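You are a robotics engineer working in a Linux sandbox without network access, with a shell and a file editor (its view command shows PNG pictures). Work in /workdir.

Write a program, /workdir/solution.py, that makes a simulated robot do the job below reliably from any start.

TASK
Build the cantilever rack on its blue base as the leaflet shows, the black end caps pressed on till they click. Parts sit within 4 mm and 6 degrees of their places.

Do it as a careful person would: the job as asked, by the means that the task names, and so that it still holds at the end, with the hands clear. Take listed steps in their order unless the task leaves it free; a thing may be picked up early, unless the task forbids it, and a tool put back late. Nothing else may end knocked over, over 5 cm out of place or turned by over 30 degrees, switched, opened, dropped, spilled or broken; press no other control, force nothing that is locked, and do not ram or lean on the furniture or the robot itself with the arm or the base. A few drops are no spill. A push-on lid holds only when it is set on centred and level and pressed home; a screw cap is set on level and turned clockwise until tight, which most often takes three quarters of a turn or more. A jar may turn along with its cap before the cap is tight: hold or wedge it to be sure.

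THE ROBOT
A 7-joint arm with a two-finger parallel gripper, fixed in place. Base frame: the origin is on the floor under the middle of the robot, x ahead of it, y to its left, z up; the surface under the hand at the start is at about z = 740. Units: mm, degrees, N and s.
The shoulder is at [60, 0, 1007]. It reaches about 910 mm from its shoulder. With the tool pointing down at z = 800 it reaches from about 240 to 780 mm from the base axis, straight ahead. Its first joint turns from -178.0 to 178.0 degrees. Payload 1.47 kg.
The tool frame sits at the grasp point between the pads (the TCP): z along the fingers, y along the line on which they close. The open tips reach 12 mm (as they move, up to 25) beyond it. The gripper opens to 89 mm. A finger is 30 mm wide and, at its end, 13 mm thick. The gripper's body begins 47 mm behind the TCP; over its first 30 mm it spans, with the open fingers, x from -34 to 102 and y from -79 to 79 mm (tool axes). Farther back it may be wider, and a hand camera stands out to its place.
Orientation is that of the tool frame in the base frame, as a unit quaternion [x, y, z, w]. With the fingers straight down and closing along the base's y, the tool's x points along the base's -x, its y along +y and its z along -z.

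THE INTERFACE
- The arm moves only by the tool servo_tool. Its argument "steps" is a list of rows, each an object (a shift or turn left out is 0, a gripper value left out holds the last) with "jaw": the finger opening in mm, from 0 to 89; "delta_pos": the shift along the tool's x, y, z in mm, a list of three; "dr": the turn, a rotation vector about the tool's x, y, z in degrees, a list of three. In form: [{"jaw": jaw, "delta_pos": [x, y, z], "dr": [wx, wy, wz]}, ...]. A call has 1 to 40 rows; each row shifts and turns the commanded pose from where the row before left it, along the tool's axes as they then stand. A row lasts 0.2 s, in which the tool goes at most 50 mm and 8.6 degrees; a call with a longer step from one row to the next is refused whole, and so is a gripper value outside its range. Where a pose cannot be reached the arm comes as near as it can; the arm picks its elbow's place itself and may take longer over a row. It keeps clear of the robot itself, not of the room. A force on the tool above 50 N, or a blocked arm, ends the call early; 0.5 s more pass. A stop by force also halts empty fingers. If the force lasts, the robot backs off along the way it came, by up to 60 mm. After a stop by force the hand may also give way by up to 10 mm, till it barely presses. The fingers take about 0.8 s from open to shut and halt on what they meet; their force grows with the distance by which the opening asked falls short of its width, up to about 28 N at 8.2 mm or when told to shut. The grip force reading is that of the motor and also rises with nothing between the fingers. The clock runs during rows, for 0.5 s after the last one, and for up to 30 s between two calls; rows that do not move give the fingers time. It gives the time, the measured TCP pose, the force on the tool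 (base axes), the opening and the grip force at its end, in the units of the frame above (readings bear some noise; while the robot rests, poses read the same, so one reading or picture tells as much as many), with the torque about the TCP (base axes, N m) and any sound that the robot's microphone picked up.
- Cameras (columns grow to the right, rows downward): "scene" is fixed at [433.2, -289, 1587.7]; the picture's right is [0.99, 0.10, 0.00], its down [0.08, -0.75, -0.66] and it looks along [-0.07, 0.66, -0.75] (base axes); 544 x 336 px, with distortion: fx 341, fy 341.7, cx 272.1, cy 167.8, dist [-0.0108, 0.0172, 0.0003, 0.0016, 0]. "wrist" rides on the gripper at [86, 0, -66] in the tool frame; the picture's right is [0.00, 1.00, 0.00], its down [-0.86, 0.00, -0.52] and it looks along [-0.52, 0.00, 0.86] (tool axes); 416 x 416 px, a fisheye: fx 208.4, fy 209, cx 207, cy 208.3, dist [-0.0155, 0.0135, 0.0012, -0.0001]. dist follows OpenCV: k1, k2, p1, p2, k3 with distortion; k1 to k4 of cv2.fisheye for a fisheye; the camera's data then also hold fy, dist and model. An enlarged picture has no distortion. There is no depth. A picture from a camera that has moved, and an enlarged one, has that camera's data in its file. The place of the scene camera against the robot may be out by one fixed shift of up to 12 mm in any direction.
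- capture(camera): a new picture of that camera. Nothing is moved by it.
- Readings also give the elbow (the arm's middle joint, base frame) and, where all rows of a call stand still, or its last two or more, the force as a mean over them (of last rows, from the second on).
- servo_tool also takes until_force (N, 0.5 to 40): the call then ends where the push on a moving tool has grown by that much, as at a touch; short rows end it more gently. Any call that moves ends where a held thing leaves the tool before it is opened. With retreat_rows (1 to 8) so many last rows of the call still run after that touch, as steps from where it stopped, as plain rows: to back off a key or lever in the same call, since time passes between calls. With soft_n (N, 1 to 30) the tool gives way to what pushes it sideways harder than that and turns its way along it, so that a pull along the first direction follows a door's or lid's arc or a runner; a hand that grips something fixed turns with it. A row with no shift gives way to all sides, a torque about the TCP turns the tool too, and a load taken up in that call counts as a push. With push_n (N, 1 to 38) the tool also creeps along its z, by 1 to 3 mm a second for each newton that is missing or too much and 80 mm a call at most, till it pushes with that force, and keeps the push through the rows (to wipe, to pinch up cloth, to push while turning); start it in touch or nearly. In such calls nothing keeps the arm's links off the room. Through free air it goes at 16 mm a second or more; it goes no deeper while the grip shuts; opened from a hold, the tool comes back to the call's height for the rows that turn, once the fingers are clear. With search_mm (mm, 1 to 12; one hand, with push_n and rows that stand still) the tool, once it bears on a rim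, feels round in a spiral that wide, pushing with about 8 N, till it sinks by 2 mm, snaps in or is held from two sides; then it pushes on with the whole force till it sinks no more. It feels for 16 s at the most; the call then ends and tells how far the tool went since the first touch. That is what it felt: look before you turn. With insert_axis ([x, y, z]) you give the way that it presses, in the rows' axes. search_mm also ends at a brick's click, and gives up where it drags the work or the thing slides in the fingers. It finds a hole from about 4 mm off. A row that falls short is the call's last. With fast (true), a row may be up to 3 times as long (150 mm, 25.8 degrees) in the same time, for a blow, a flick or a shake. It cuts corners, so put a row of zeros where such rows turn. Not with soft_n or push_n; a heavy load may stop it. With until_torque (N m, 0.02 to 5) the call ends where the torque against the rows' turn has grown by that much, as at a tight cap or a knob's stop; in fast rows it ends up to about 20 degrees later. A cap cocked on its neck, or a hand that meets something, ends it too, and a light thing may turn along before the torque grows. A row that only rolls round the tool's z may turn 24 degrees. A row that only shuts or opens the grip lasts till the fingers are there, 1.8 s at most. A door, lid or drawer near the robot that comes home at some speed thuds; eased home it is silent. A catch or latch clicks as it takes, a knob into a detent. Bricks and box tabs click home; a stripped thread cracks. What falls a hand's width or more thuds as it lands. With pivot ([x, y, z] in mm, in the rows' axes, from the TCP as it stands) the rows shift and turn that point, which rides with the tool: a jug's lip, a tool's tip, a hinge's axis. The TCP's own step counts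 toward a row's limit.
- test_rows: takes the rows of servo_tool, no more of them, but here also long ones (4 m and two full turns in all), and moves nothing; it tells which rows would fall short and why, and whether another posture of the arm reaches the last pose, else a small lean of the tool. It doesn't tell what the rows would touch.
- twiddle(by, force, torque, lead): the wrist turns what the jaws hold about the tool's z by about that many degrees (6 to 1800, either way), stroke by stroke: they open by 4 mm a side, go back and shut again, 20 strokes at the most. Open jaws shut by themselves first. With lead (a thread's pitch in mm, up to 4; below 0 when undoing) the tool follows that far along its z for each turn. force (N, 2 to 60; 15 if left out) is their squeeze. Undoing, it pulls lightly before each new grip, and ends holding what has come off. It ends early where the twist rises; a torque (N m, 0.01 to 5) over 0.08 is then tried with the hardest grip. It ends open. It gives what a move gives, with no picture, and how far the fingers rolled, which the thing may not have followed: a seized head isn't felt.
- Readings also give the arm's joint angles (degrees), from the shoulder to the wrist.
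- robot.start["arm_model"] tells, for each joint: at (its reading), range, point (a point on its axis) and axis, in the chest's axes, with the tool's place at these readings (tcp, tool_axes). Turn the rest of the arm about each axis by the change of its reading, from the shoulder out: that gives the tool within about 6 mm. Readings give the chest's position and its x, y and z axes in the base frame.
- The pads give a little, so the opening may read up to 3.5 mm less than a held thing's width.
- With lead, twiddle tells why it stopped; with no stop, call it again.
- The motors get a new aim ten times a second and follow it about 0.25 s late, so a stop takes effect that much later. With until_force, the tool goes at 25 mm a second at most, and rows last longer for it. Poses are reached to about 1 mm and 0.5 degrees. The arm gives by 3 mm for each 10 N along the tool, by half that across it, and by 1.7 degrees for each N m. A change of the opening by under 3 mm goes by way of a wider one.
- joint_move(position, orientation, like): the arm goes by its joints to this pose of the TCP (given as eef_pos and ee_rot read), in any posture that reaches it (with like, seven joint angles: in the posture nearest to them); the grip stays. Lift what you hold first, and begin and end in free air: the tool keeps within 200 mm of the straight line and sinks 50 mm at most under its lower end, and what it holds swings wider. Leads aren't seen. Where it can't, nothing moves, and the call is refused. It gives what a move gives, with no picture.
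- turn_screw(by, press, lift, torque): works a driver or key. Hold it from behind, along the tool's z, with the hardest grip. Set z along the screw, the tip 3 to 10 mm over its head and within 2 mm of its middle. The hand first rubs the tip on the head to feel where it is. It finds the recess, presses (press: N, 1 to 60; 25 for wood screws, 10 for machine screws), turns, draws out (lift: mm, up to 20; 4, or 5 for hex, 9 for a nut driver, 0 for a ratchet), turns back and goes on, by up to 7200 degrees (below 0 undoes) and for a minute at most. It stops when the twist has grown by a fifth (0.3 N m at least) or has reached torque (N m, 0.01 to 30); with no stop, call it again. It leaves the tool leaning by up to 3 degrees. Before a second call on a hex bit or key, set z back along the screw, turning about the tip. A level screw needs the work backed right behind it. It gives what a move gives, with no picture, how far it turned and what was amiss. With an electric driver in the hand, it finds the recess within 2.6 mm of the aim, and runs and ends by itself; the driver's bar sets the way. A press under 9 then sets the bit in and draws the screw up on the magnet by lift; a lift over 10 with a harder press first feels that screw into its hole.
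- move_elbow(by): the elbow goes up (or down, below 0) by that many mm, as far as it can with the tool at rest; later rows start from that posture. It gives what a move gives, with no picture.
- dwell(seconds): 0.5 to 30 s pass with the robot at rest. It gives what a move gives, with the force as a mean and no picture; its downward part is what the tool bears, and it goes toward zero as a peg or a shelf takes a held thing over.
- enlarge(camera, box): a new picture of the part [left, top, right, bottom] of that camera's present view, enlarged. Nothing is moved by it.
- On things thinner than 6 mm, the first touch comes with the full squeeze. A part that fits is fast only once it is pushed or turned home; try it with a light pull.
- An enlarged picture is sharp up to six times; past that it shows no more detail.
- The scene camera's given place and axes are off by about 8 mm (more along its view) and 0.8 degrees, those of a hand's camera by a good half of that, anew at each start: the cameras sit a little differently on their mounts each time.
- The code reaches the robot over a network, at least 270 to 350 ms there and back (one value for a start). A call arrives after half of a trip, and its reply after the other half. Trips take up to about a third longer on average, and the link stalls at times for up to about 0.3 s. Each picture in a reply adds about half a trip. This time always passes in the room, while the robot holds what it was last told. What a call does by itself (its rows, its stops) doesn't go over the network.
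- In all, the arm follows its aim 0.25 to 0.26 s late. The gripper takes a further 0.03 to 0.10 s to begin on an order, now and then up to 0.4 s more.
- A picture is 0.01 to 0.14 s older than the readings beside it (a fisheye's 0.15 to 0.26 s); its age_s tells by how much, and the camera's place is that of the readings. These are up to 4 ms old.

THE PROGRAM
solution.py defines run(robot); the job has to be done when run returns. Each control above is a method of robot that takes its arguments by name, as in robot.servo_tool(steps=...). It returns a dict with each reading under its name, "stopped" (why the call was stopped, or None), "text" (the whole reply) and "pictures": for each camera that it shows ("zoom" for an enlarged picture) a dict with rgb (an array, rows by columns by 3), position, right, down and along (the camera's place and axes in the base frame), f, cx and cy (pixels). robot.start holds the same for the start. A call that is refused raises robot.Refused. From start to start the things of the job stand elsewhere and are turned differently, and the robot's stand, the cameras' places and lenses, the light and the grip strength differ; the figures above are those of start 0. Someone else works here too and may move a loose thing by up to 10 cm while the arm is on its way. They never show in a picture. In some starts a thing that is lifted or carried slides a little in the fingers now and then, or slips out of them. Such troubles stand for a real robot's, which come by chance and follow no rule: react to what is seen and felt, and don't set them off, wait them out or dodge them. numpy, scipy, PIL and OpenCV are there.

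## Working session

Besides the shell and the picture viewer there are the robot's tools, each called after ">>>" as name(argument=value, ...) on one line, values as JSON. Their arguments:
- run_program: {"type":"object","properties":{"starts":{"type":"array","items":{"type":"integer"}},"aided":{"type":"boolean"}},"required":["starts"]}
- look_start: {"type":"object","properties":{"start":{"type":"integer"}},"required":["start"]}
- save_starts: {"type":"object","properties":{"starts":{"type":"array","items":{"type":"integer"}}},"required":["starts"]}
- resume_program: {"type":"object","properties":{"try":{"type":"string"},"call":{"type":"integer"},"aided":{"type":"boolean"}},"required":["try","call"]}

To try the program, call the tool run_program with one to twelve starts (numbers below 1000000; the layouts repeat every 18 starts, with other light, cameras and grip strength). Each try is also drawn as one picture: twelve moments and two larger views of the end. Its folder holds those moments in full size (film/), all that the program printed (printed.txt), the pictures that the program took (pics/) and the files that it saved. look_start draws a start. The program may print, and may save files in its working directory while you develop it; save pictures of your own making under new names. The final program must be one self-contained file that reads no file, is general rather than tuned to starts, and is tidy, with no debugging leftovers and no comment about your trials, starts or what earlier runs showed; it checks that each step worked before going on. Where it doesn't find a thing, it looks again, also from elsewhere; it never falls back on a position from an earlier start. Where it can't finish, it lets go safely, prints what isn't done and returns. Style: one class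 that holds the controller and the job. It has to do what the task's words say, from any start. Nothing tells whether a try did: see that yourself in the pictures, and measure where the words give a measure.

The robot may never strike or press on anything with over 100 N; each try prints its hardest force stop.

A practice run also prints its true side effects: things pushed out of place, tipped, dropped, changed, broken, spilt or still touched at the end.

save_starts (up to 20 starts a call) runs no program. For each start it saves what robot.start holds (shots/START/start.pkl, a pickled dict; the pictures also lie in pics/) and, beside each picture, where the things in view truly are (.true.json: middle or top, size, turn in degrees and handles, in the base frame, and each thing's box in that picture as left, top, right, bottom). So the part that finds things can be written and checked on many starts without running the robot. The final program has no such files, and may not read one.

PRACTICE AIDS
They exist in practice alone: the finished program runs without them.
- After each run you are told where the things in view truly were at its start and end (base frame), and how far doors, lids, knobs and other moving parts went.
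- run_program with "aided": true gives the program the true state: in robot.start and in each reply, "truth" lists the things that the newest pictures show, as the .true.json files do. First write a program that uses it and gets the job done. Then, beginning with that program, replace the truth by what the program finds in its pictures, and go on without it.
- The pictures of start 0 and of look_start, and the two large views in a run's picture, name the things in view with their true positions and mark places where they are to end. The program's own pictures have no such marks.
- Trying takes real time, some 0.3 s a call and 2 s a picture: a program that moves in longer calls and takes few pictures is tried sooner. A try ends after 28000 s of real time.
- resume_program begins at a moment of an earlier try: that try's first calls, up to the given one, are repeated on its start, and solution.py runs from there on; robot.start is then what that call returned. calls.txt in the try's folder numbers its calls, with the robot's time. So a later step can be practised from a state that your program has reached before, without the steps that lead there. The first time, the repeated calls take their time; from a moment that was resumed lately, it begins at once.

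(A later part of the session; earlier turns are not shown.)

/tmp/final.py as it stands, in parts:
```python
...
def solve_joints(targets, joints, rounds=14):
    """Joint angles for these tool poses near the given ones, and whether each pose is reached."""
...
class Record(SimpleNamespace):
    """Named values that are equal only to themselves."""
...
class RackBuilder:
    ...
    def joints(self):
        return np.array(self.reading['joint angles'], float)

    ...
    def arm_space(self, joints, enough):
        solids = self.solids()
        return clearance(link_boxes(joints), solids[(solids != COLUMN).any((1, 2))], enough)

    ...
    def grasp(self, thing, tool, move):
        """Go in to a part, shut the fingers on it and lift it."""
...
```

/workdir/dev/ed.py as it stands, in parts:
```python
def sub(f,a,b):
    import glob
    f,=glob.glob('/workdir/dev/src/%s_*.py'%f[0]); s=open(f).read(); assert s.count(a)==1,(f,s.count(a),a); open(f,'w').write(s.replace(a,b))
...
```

```bash
cd /workdir/dev; cat src/k_job.py src/f_class.py; cat mkfinal.py mksol.py
```

```text
    # ------------------------------------------------------------ keeping track

    def is_gone(self, thing, views, least):
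        """Whether so many of these views show the spot of a thing well, and most of those show it bare."""
        area, right, _ = self.coverage(thing.kind, thing.pose, self.sights(views, thing.kind, thing.pose, thing)).T
        well = area > 0.1 * SHAPES[thing.kind].area.sum()
        return well.sum() >= least and (right < 0.3 * area)[well].mean() > 0.5

    def is_seated(self, thing, views):
        """Whether these views show a part of the rack at its seat."""
        kind, seat = thing.kind, seat_of(thing.slot)
        sights = self.sights(views, kind, thing.pose, thing)
        pose, share = self.fit(kind, thing.pose, sights, (4, 3, 2), rack_play(kind))
        area, right, _ = self.coverage(kind, pose, sights).T
        off = difference(seat, pose)
        LOG('seated', kind, off, round(share, 2), right / (area + 1), TRUTH(kind, pose))
        return share > SEATED[kind] and (right > 0.5 * area + 20).any() and np.linalg.norm(off[:3]) < 3.5

    @staticmethod
    def unseat(thing):
        LOG('UNSEAT', thing.kind)
        thing.slot.part = thing.slot = None

    def examine(self, thing):
        """Look closely at a part of the rack that bears no other; loosen it or strike it off if it is out of place."""
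        kind, spot = thing.kind, thing.pose[:3, 3]
        if any(bearer is thing.slot for other in self.rack() for bearer, _ in other.slot.seats):
            return
        self.empty_hand()
        views = self.look_round(spot, SHAPES[kind].reach + 35, 3, distances=(240, 320, 400), leans=(35, 50, 65))
        for bearer, _ in thing.slot.seats:
            self.measure_in_rack(bearer.part, views)
        seat = seat_of(thing.slot)
        sights = self.sights(views, kind, seat, thing)
        labels = self.unclaimed(views, SHAPES[kind].colours[0], thing)
        fits = [self.appraise(kind, seat @ shift(z=rise), sights, labels, (4, 3, 2), thing)
                for rise in np.arange(0, DEPTHS[kind] + 4, 5)]
        best = max(fits, key=lambda fit: fit.score)
        off = difference(seat, best.pose)
        LOG('examine', kind, off, round(best.share, 2), best.sound, TRUTH(kind, best.pose))
        if best.sound and best.share > max(SEATED[kind], 0.5):
            if off[2] > 3.5 or np.linalg.norm(off[:3]) > 6.5 or misfit(thing.slot, best.pose) > 9:
                thing.pose = best.pose
                self.unseat(thing)
        elif self.is_gone(thing, views, 2) if kind in SYMMETRIES else len(views) > 1 and best.share < 0.45:
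            self.forget(thing)

    def inspect(self, things):
        """Look the rack over, find it anew if it has been moved, and examine those of these parts that look amiss."""
        base, rack = self.steps[0][0].part, self.rack()
        views = self.look_round(base.pose[:3, 3] + 110 * UP, 260, 3, distances=(440, 520), leans=(36, 48))
        labels = self.unclaimed(views, BLUE, base)
        best = None
        for poses in ([base.pose], None):
            if not (best and best.sound and best.share > 0.6):
                fits = [self.appraise('base', pose, self.sights(views, 'base', pose, *rack), labels, (12, 8, 5, 3, 2))
                        for pose in poses or self.flat_poses(views, self.unclaimed(views, BLUE, *rack), 'base')]
                best = max(fits + [best] * bool(best), key=lambda fit: fit.score * fit.sound)
        LOG('inspect', difference(base.pose, best.pose), round(best.share, 2), best.sound, TRUTH('base', best.pose))
        change = np.linalg.norm(difference(base.pose, best.pose)) * best.sound
        if change > 1.5:
            base.pose = best.pose
            for thing in rack[1:]:
                thing.pose = seat_of(thing.slot)
        for thing in rack[1:3]:
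            self.measure_in_rack(thing, views)
        if change > 6:
            self.doubt_near(base.pose @ SHAPES['base'].boxes, 10)
            for thing in self.loose():
                thing.judged = False
        for thing in things[::-1]:
            if thing is not base and not self.is_seated(thing, views):
                self.examine(thing)

    def missing(self):
        return [kind for kind in PARTS if len(self.all_of(kind)) < SHAPES[kind].count]

    def shortfall(self):
        return sum(SHAPES[kind].count - len(self.all_of(kind)) for kind in PARTS)

    def update(self, views):
        """Strike off the parts that these views show to be gone, and find what is missing; gives the unclear spots.

        A holder counts as being where it was until it is found elsewhere.
        """
        gone = [thing for thing in self.loose(*PARTS, *HOLDERS) if self.is_gone(thing, views, 2)]
        self.things = [thing for thing in self.things if thing not in gone]
        self.find_holders(views)
        for slot in self.open_slots():
            if slot.kind in self.missing():
                self.find_in_place(views, slot)
        unclear = [(kind, spot) for heights in (np.arange(6, 62, 7), np.arange(66, 280, 10))
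                   for kind in self.missing() for spot in self.find(views, kind, heights)]
        self.find_holders(views)
        self.things += [thing for thing in gone if thing.kind in HOLDERS and not self.all_of(thing.kind)]
        self.adopt()
        return unclear

    def find_in_place(self, views, slot):
        """A part that slipped out over its place may have dropped into it."""
        kind, seat = slot.kind, seat_of(slot)
        labels = self.unclaimed(views, SHAPES[kind].colours[0])
        fit = self.appraise(kind, seat, self.sights(views, kind, seat), labels, (4, 3, 2))
        if fit.sound and fit.share > 0.5:
            self.add(kind, fit.pose)

    def adopt(self):
        """Count as fitted the loose parts that are seen to sit in the open places. A cap has to be heard."""
        for slot in self.open_slots():
            for thing in self.loose(slot.kind):
                if slot.kind != 'cap' and not slot.part and misfit(slot, thing.pose) < 3.5:
                    thing.slot, slot.part, thing.pose = slot, thing, seat_of(slot)

    def search(self, spot, reach=210):
        """Look round a spot where things may have changed, and find anew the loose part that was there."""
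        views = self.look_round(np.r_[spot[:2], TABLE_Z + max(30, (spot[2] - TABLE_Z) / 2)], reach, 3,
                                distances=(300 + reach / 2, 380 + reach / 2))
        stale = [thing for thing in self.loose() if np.linalg.norm(thing.pose[:3, 3] - spot) < 5 and len(views) > 1]
        self.things = [thing for thing in self.things if thing not in stale]
        self.follow_holders(views, spot, reach / 2)
        self.update(views)
        LOG('search', spot, self.missing())

    def look_everywhere(self):
        self.surveys += 1
        self.rejected = [spot for k, spot in enumerate(self.rejected)
                         if all(np.linalg.norm(spot - other) > 10 for other in self.rejected[:k])]
        self.take_stock(self.survey(self.overview(self.heading - 22, self.heading + 22), True))
        self.unfound = self.shortfall()

    def overview(self, *headings):
        """Wide pictures from high up, in these directions."""
        return [view for heading in sorted(headings, key=lambda angle: abs(angle - self.joints[0]))
                for view in self.look(np.r_[SHOULDER[:2], TABLE_Z] + 540 * turn(z=heading)[:3, 0], 900,
                                      distances=(620, 660), leans=(6, 14, 22))]

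    def patches(self, wide, everywhere):
        """The middles of a few patches that cover the table where the wide views show things, or everywhere."""
        painted = np.isin(np.arange(CLAIMED + 1), (BLUE, GREEN, ORANGE, YELLOW, BLACK, WOOD))
        busy = self.likelihood(wide, self.unclaimed(wide, GREY), painted, *self.over_table([12]))[..., 0] > 0.3
        cells = self.table.cells
        usable = (self.table.inset > 22) & (radius(cells) < 860)
        for leaflet in self.all_of('leaflet'):
            usable &= box_distance(cells.reshape(-1, 3), leaflet.pose @ LEAFLET_BACK).min(1).reshape(usable.shape) > 25
        todo = np.float32(usable * (busy + 0.02 * everywhere))
        middles = []
        while len(middles) < 10 and todo.sum() > 3:
            i, j = np.unravel_index((cv2.GaussianBlur(todo, (0, 0), 85 / CELL) * usable).argmax(), todo.shape)
            covered = np.linalg.norm(cells - cells[i, j], axis=2) < 175
            if todo[covered].sum() < 3:
                break
            middles.append(cells[i, j])
            todo[covered] = 0
        return middles

    def survey(self, wide, everywhere):
        """Picture the table patch by patch, from three sides each."""
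        way = np.sign(self.heading - self.joints[0] + 0.01)
        return [view for middle in sorted(self.patches(wide, everywhere), key=lambda middle: way * azimuth(middle))
                for view in self.look_round(middle + 30 * UP, 215, 3, distances=(420, 480))]

    def take_stock(self, views):
        """Find what is missing in these views, and look more closely at the spots that they leave unclear."""
        visited = []
        for kind, spot in self.update(views):
            fresh = all(np.linalg.norm((spot - other)[:2]) > 70 for other in visited)
            if fresh and kind in self.missing() and len(visited) < 5:
                visited.append(spot)
                self.search(spot, 150)
        LOG('stock', self.missing(), [(t.kind, t.pose[:3, 3].round(), TRUTH(t.kind, t.pose)) for t in self.all_of('cap')])

    def view_leaflet(self, views):
        """Find the leaflet in these views, and picture it from there until more views no longer change its place."""
        more, before = [], np.zeros(3)
        for _ in range(3):
            for leaflet in self.find_leaflet(views + more):
                middle = moved(leaflet.pose, SHAPES['leaflet'].centre[None])[0]
                if np.linalg.norm(middle - before) < 50:
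                    return more
                more += self.look_round(middle, 330, 2, distances=(420, 500), leans=(36, 48))
                before = middle
        return more

    def explore(self):
        """Find the table and all that stands on it, keeping above everything until that is done."""
        self.glide(shift(z=max(1120 - self.tool[2, 3], 10)) @ self.tool)
        wide = self.overview(self.heading)
        self.map_table(wide)
        wide += self.overview(self.heading - 22, self.heading + 22)
        self.map_table(wide)
        views, base = [], None
        while not base:
            if len(views) > 45:
                raise Stuck('the base is not in sight')
            views += self.survey(wide, bool(views))
            views += self.view_leaflet(wide + views)
            base = self.place_base(views)
        for roll in (90, -90):
            views += self.look(base.pose[:3, 3], 150, views[-1:], distances=(380, 460), rolls=(roll,))
        base.pose = self.calibrate(base.pose, views, (6, 4, 3, 2, 2))
        base.slot, self.steps[0][0].part = self.steps[0][0], base
        LOG('mount', difference(CAMERA, self.mount), TRUTH('base', base.pose))
        self.map_table(wide + views)
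        self.take_stock(views)
        if self.shortfall():
            self.look_everywhere()
        self.reserved = np.zeros((0, 4, 4))

    # ------------------------------------------------------------ the job

    def open_slots(self):
        """The places of the leaflet's first unfinished step that are still empty."""
        return next(filter(None, ([slot for slot in step if not slot.part] for step in self.steps)), [])

    def plan_ahead(self, kind, sources, goals):
        """A plan that will still be good when the rack has grown up to its last part of this kind."""
        slots = [slot for step in self.steps for slot in step]
        last = max(k for k, slot in enumerate(slots) if slot.kind == kind)
        reserved = self.reserved
        self.reserved = np.concatenate([reserved] + [seat_of(slot) @ SHAPES[slot.kind].boxes
                                                     for slot in slots[:last + 1] if not slot.part])
        move = self.plan(kind, sources, [], goals)
        self.reserved = reserved
        return move

    def is_cut_off(self, thing):
        """Whether a part would be hard to take once the rack has grown, or would topple when its neighbour is taken."""
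        thing.judged = True
        if thing.kind == 'pin' and abs(thing.pose[2, 3] - TABLE_Z - 19) < 3 and abs(thing.pose[2, 2]) > 0.95:
            if set(self.loose_near(thing.pose @ SHAPES['pin'].boxes, 6, thing)) - set(self.loose('pin', 'cap')):
                return True
        things, stations = self.things, self.stations(thing.kind)
        self.things = [other for other in things if other is thing or other not in self.loose()]
        move = self.plan_ahead(thing.kind, self.sources(thing, False), stations)
        self.things = things
        return not move or move.cost > 20

    def blocker(self, boxes, planner):
        """The loose part near these boxes that has to go, along with any nearer ones, before there is a plan."""
        things = self.things
        gaps = {other: clearance((other.pose @ SHAPES[other.kind].boxes)[None], boxes, 300)[0]
                - 100 * (other.kind == 'upright')
                for other in self.loose() if not other.stays and other not in self.errands}
        try:
            for other in sorted(gaps, key=gaps.get)[:5]:
                self.things = [thing for thing in self.things if thing is not other]
                if gaps[other] < 80 and planner():
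                    return other
            return None
        finally:
            self.things = things

    def run_errand(self, thing):
        """Make a move towards having this part lie in the open: take it, make room for it, push it or drag it."""
        self.foreseen = []
        for planner, act in ((self.plan_aside, self.take), (self.plan_shove, self.shove), (self.plan_push, self.take),
                             (self.plan_drag, self.take)):
            move = planner(thing)
            SHOW(move if act == self.take else None)
            if move:
                return act(move)
            other = self.blocker(thing.pose @ SHAPES[thing.kind].boxes, lambda: planner(thing))
            if other:
                return self.errands.append(other)
        thing.stays = True
        return self.errands.pop()

    def fetch(self, slots):
        """Make a move towards having a part for one of these places in the hand, and tell whether there was one."""
        kind = slots[0].kind
        things = self.loose(kind)

        def planner():
            self.foreseen = self.stations(kind)
            return self.plan_from(self.loose(kind), self.foreseen, self.goals(slots))

        move = planner()
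        SHOW(move)
        if move:
            self.take(move)
            return True
        errand = next((thing for thing in things if not thing.stays), None)
        if things and not errand:
            errand = self.blocker(np.concatenate([seat_of(slot) @ SHAPES[kind].boxes for slot in slots]), planner)
        if errand:
            self.errands.append(errand)
        elif self.surveys < 6:
            self.things = [thing for thing in self.things if thing not in self.loose()]
            self.look_everywhere()
        else:
            return False
        return True

    def advance(self):
        """Make the next move of the job, and tell whether there was one."""
        slots = self.open_slots()
        self.errands = [thing for thing in self.errands if thing in self.things and not thing.slot]
        for thing in self.loose():
            if not (thing.judged or self.held or self.doubts or self.errands) and self.is_cut_off(thing):
                LOG('errand', thing.kind, thing.pose[:3, 3])
                self.errands.append(thing)
        kind = slots[0].kind if slots else None
        self.unfound = min(self.unfound, self.shortfall())
        if self.held:
            wanted = self.held.kind == kind and not self.held.unsure
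            move = wanted and self.plan(kind, [], self.stations(kind) + self.foreseen, self.goals(slots))
            SHOW(move)
            if not move:
                self.put_away()
            elif move.site.slot:
                self.fit_in(move)
            else:
                self.set_down(move)
        elif self.doubts:
            self.search(self.doubts.pop())
        elif self.shortfall() > self.unfound and self.surveys < 4:
            self.look_everywhere()
        elif not slots:
            self.inspect(self.rack())
            return bool(self.open_slots())
        elif self.errands:
            self.run_errand(self.errands[-1])
        else:
            return self.fetch(slots)
        return True

    def build(self):
        troubles = 0
        for _ in range(250):
            try:
                if troubles > 25 or not self.advance():
                    break
            except (Stuck, self.robot.Refused) as trouble:
                LOG('STUCK', trouble)
                troubles += 1
        LOG('END', [slot.kind for slot in self.open_slots()])

    def finish(self):
        """Set down what is still held, and take the hand up and away."""
        for step in (self.empty_hand, lambda: self.overview(self.joints[0])):
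            try:
                step()
            except (Stuck, self.robot.Refused) as trouble:
                print(f'Trouble: {trouble}.')

    def run(self):
        try:
            self.explore()
            self.build()
        except (Stuck, self.robot.Refused) as trouble:
            print(f'Trouble: {trouble}.')
        self.finish()
        left = [slot.kind for step in self.steps[1:] for slot in step if not slot.part]
        print(f"Not done. Still to be fitted: {', '.join(left)}." if left else 'The rack is built.')


def run(robot):
    RackBuilder(robot).run()


class Stuck(Exception):
    """A move didn't work out; the job goes on from what is known then."""


class RackBuilder:
    """Sees, plans and builds."""

    def __init__(self, robot):
        self.robot = robot
        self.reading = robot.start
        self.tool = frame(Rotation.from_quat(self.reading['ee_rot']).as_matrix(), self.reading['eef_pos'])
        self.bias = np.zeros(3)     # of the tool's readings against those of its camera
        self.resting = False
        self.heard = ''
        self.mount = CAMERA
        self.greys = []
        self.table = None
        self.heading = azimuth(self.tool[:3, 3])        # in which the table lies
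        self.things = []
        self.doubts = []            # spots at which things may not be as they are known
        self.reserved = np.array([box(1200, 1200, (TABLE_Z, 1005))])
        self.held = None
        self.grip = None            # the held part's pose in the tool's frame
        self.firm_grip = None       # that pose as it was when the part was taken or last slid
        self.width = 0.0
        self.foreseen = []          # the stations on which the plan counted when the held part was taken
        self.errands = []           # parts to be set aside
        self.rejected = []          # spots at which a close look didn't bear out a part
        self.uneven = []            # spaces in which a part couldn't be set down
        self.barred = []            # postures to which the arm didn't get
        self.surveys = self.pushes = self.shoves = 0
        self.unfound = 0            # how many parts the last look over the whole table left missing
        self.failed = {kind: [] for kind in PARTS}      # the grasps tried since a part of that kind last went home
        self.steps = leaflet_steps()
        self.random = np.random.default_rng(0)
# the tidy program: the library without its development hooks
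import re,sys,ast
exec(open('/workdir/dev/build.py').read(),{})
s=open('/workdir/dev/rack.py').read()
s=re.sub(r"(?m)^ *(LOG|SHOW|DEBUG)\(.*\n","",s)
s=re.sub(r"(?m)^ *(DEBUG =|LOG =|TRUTH =|LASTD).*\n","",s)
def rep(a,b):
    global s
    assert s.count(a)==1,a; s=s.replace(a,b)
rep(", slide=slide,",",")
rep("""            except (Stuck, self.robot.Refused) as trouble:
                troubles""","""            except (Stuck, self.robot.Refused):
                troubles""")
s=re.sub(r"\n{4,}","\n\n\n",s)
s=re.sub(r"\n+(    # -{20})",r"\n\n\1",s)
s=re.sub(r"\n+(# -{20})",r"\n\n\n\1",s)
assert not re.search(r"LOG|SHOW\b|DEBUG|TRUTH|LASTD|truth",s)
tree=ast.parse(s)
# unused names
names=[n.id for n in ast.walk(tree) if isinstance(n,ast.Name) and isinstance(n.ctx,ast.Load)]+[n.attr for n in ast.walk(tree) if isinstance(n,ast.Attribute) and isinstance(n.ctx,ast.Load)]
for n in ast.walk(tree):
    if isinstance(n,ast.FunctionDef):
        if n.name not in names and n.name!='__init__': print('unused def',n.name)
        loads={m.id for m in ast.walk(n) if isinstance(m,ast.Name) and isinstance(m.ctx,ast.Load)}
        for m in ast.walk(n):
            if isinstance(m,ast.Name) and isinstance(m.ctx,ast.Store) and m.id not in loads and m.id!='_': print('unused local',n.name,m.id)
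            if isinstance(m,ast.arg) and m.arg not in loads: print('unused arg',n.name,m.arg)
    if isinstance(n,ast.Attribute) and isinstance(n.ctx,ast.Store) and n.attr not in names: print('unused attr',n.attr)
    if isinstance(n,ast.Call) and getattr(n.func,'id','') in ('Record','SimpleNamespace'):
        for k in n.keywords:
            if k.arg not in names: print('unused field',k.arg)
for n in tree.body:
    if isinstance(n,ast.Assign):
        for m in ast.walk(n):
            if isinstance(m,ast.Name) and isinstance(m.ctx,ast.Store) and m.id not in names: print('unused const',m.id)
for k,l in enumerate(s.split('\n')):
    if len(l)>120: print(k+1,len(l),l)
open(sys.argv[1] if len(sys.argv)>1 else '/tmp/final.py','w').write(s); print(s.count('\n'),'lines')
# one file: library + recording proxy
import sys
lim=sys.argv[1] if len(sys.argv)>1 else '3600'
exec(open('/workdir/dev/build.py').read(),{})
r=open('/workdir/dev/rack.py').read(); d=open('/workdir/dev/devrun.py').read()
d=d[:d.index('def quick')].replace('import rack\nfrom rack import *\nfrom spy import *\n',"import types; rack=types.ModuleType('rack'); rack.Record=Record; Record.__module__='rack'; sys.modules['rack']=rack\n")
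d=d.replace('rack.TRUTH=truth; rack.SHOW=show; rack.LOG=s.note=log;','globals().update(TRUTH=truth,SHOW=show,LOG=log); s.note=log;')
d=d[:d.index('def restore')]+d[d.index('class TimeUp'):]
open('/workdir/solution.py','w').write(r+open('/workdir/dev/spy.py').read()+d+'''
def run(robot):
    s,b=setup(robot,%s)
    try: b.run()
    except Exception: traceback.print_exc(file=sys.stdout)
    s.save(); print(len(s.pics),'real %%d cpu %%d'%%(time.time()-s.t0,time.process_time()-s.c0))
'''%lim)
```

```bash
cd /workdir/dev; cat > /tmp/e.py <<'EOF'
from ed import *
sub('j','''            return None
        return self.grasp(thing, tool, move) if''','''            return None
        if self.arm_space(solve_joints(tool[None], self.joints[None])[0], 15)[0] < 6:
            return self.barred.append(move.joints)
        return self.grasp(thing, tool, move) if''')
EOF
PYTHONPATH=. python3 /tmp/e.py; grep -n "def solve_joints" -A28 src/c_robot.py; python3 mkfinal.py /tmp/final.py; python3 mksol.py 3300; python3 -c "import ast;ast.parse(open('/workdir/solution.py').read())"
```

```text
60:def solve_joints(targets, joints, rounds=14):
61-    """Joint angles for these tool poses near the given ones, and whether each pose is reached."""
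62-    joints = np.array(joints, float)
63-    freedom = np.array([1, 1, 0.15, 1, 1, 1, 1])
64-    for _ in range(rounds):
65-        links = link_poses(joints)
66-        tool = links[:, 6] @ TOOL_AT_ZERO
67-        twist = np.cross(tool[:, :3, :3], targets[:, :3, :3], axis=1).sum(2) / 2
68-        error = np.c_[targets[:, :3, 3] - tool[:, :3, 3], 200 * twist]
69-        axes = np.stack([links[:, k, :3, 1 if k % 2 else 2] for k in range(7)], axis=1)
70-        pivots = np.einsum('nkij,kj->nki', links[:, :, :3, :3], JOINT_POINTS) + links[:, :, :3, 3]
71-        jacobian = np.concatenate([np.cross(axes, tool[:, None, :3, 3] - pivots), 200 * axes], axis=2)
72-        jacobian *= freedom[:, None]
73-        square = np.swapaxes(jacobian, 1, 2) @ jacobian + 30 * np.eye(6)
74-        step = np.degrees(jacobian @ np.linalg.solve(square, error[..., None]))[..., 0] * freedom
75-        joints += step * np.minimum(1, 25 / (np.abs(step).max(1, keepdims=True) + 1e-9))
76-    error = tool_poses(joints) - targets
77-    joints[:, ::2] = (joints[:, ::2] + 180) % 360 - 180
78-    return joints, (np.abs(error[:, :3, 3]).max(1) < 0.5) & (np.abs(error[:, :3, :3]).max((1, 2)) < 0.005)
79-
80-
81-def first_guess(targets, swing):
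82-    """Rough joint angles for tool poses, with the elbow swung aside."""
83-    joints = np.zeros((len(targets), 7))
84-    wrist = targets[:, :3, 3] - 247 * targets[:, :3, 2]
85-    offset = -76 * unit(np.cross(targets[:, :3, 2], turn(z=90)[:3, :3].dot((wrist - SHOULDER).T).T))
86-    for _ in range(3):
87-        centre = wrist - offset
88-        span = np.clip(np.linalg.norm(centre - SHOULDER, axis=1), 120, 640)
unused local sweep score
unused local sweep score
1506 121         return Record(pose=pose, cost=cost, way=way, thing=thing, slot=slot, askew=askew, anyhow=anyhow, dragged=dragged)
2551 lines
```

```bash
cd /workdir/dev; sed -n 10,16p src/i_plan.py; cat > /tmp/e.py <<'EOF'
from ed import *
sub('i','''        return Record(pose=pose, cost=cost, way=way, thing=thing, slot=slot, askew=askew, anyhow=anyhow, dragged=dragged)''','''        return Record(pose=pose, cost=cost, way=way, thing=thing, slot=slot,
                      askew=askew, anyhow=anyhow, dragged=dragged)''')
EOF
PYTHONPATH=. python3 /tmp/e.py; python3 mkfinal.py /tmp/final.py; python3 mksol.py 3300
```

```text
    @staticmethod
    def site(pose, cost=0.0, way=WAY_DOWN, thing=None, slot=None, askew=0.0, anyhow=False, dragged=False):
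        """A pose at which a part is taken or left, its way there, and how much wider than usual the fingers open."""
        return Record(pose=pose, cost=cost, way=way, thing=thing, slot=slot, askew=askew, anyhow=anyhow, dragged=dragged)

    def is_clear(self, kind, pose, way, least, *without):
unused local sweep score
unused local sweep score
2552 lines
```

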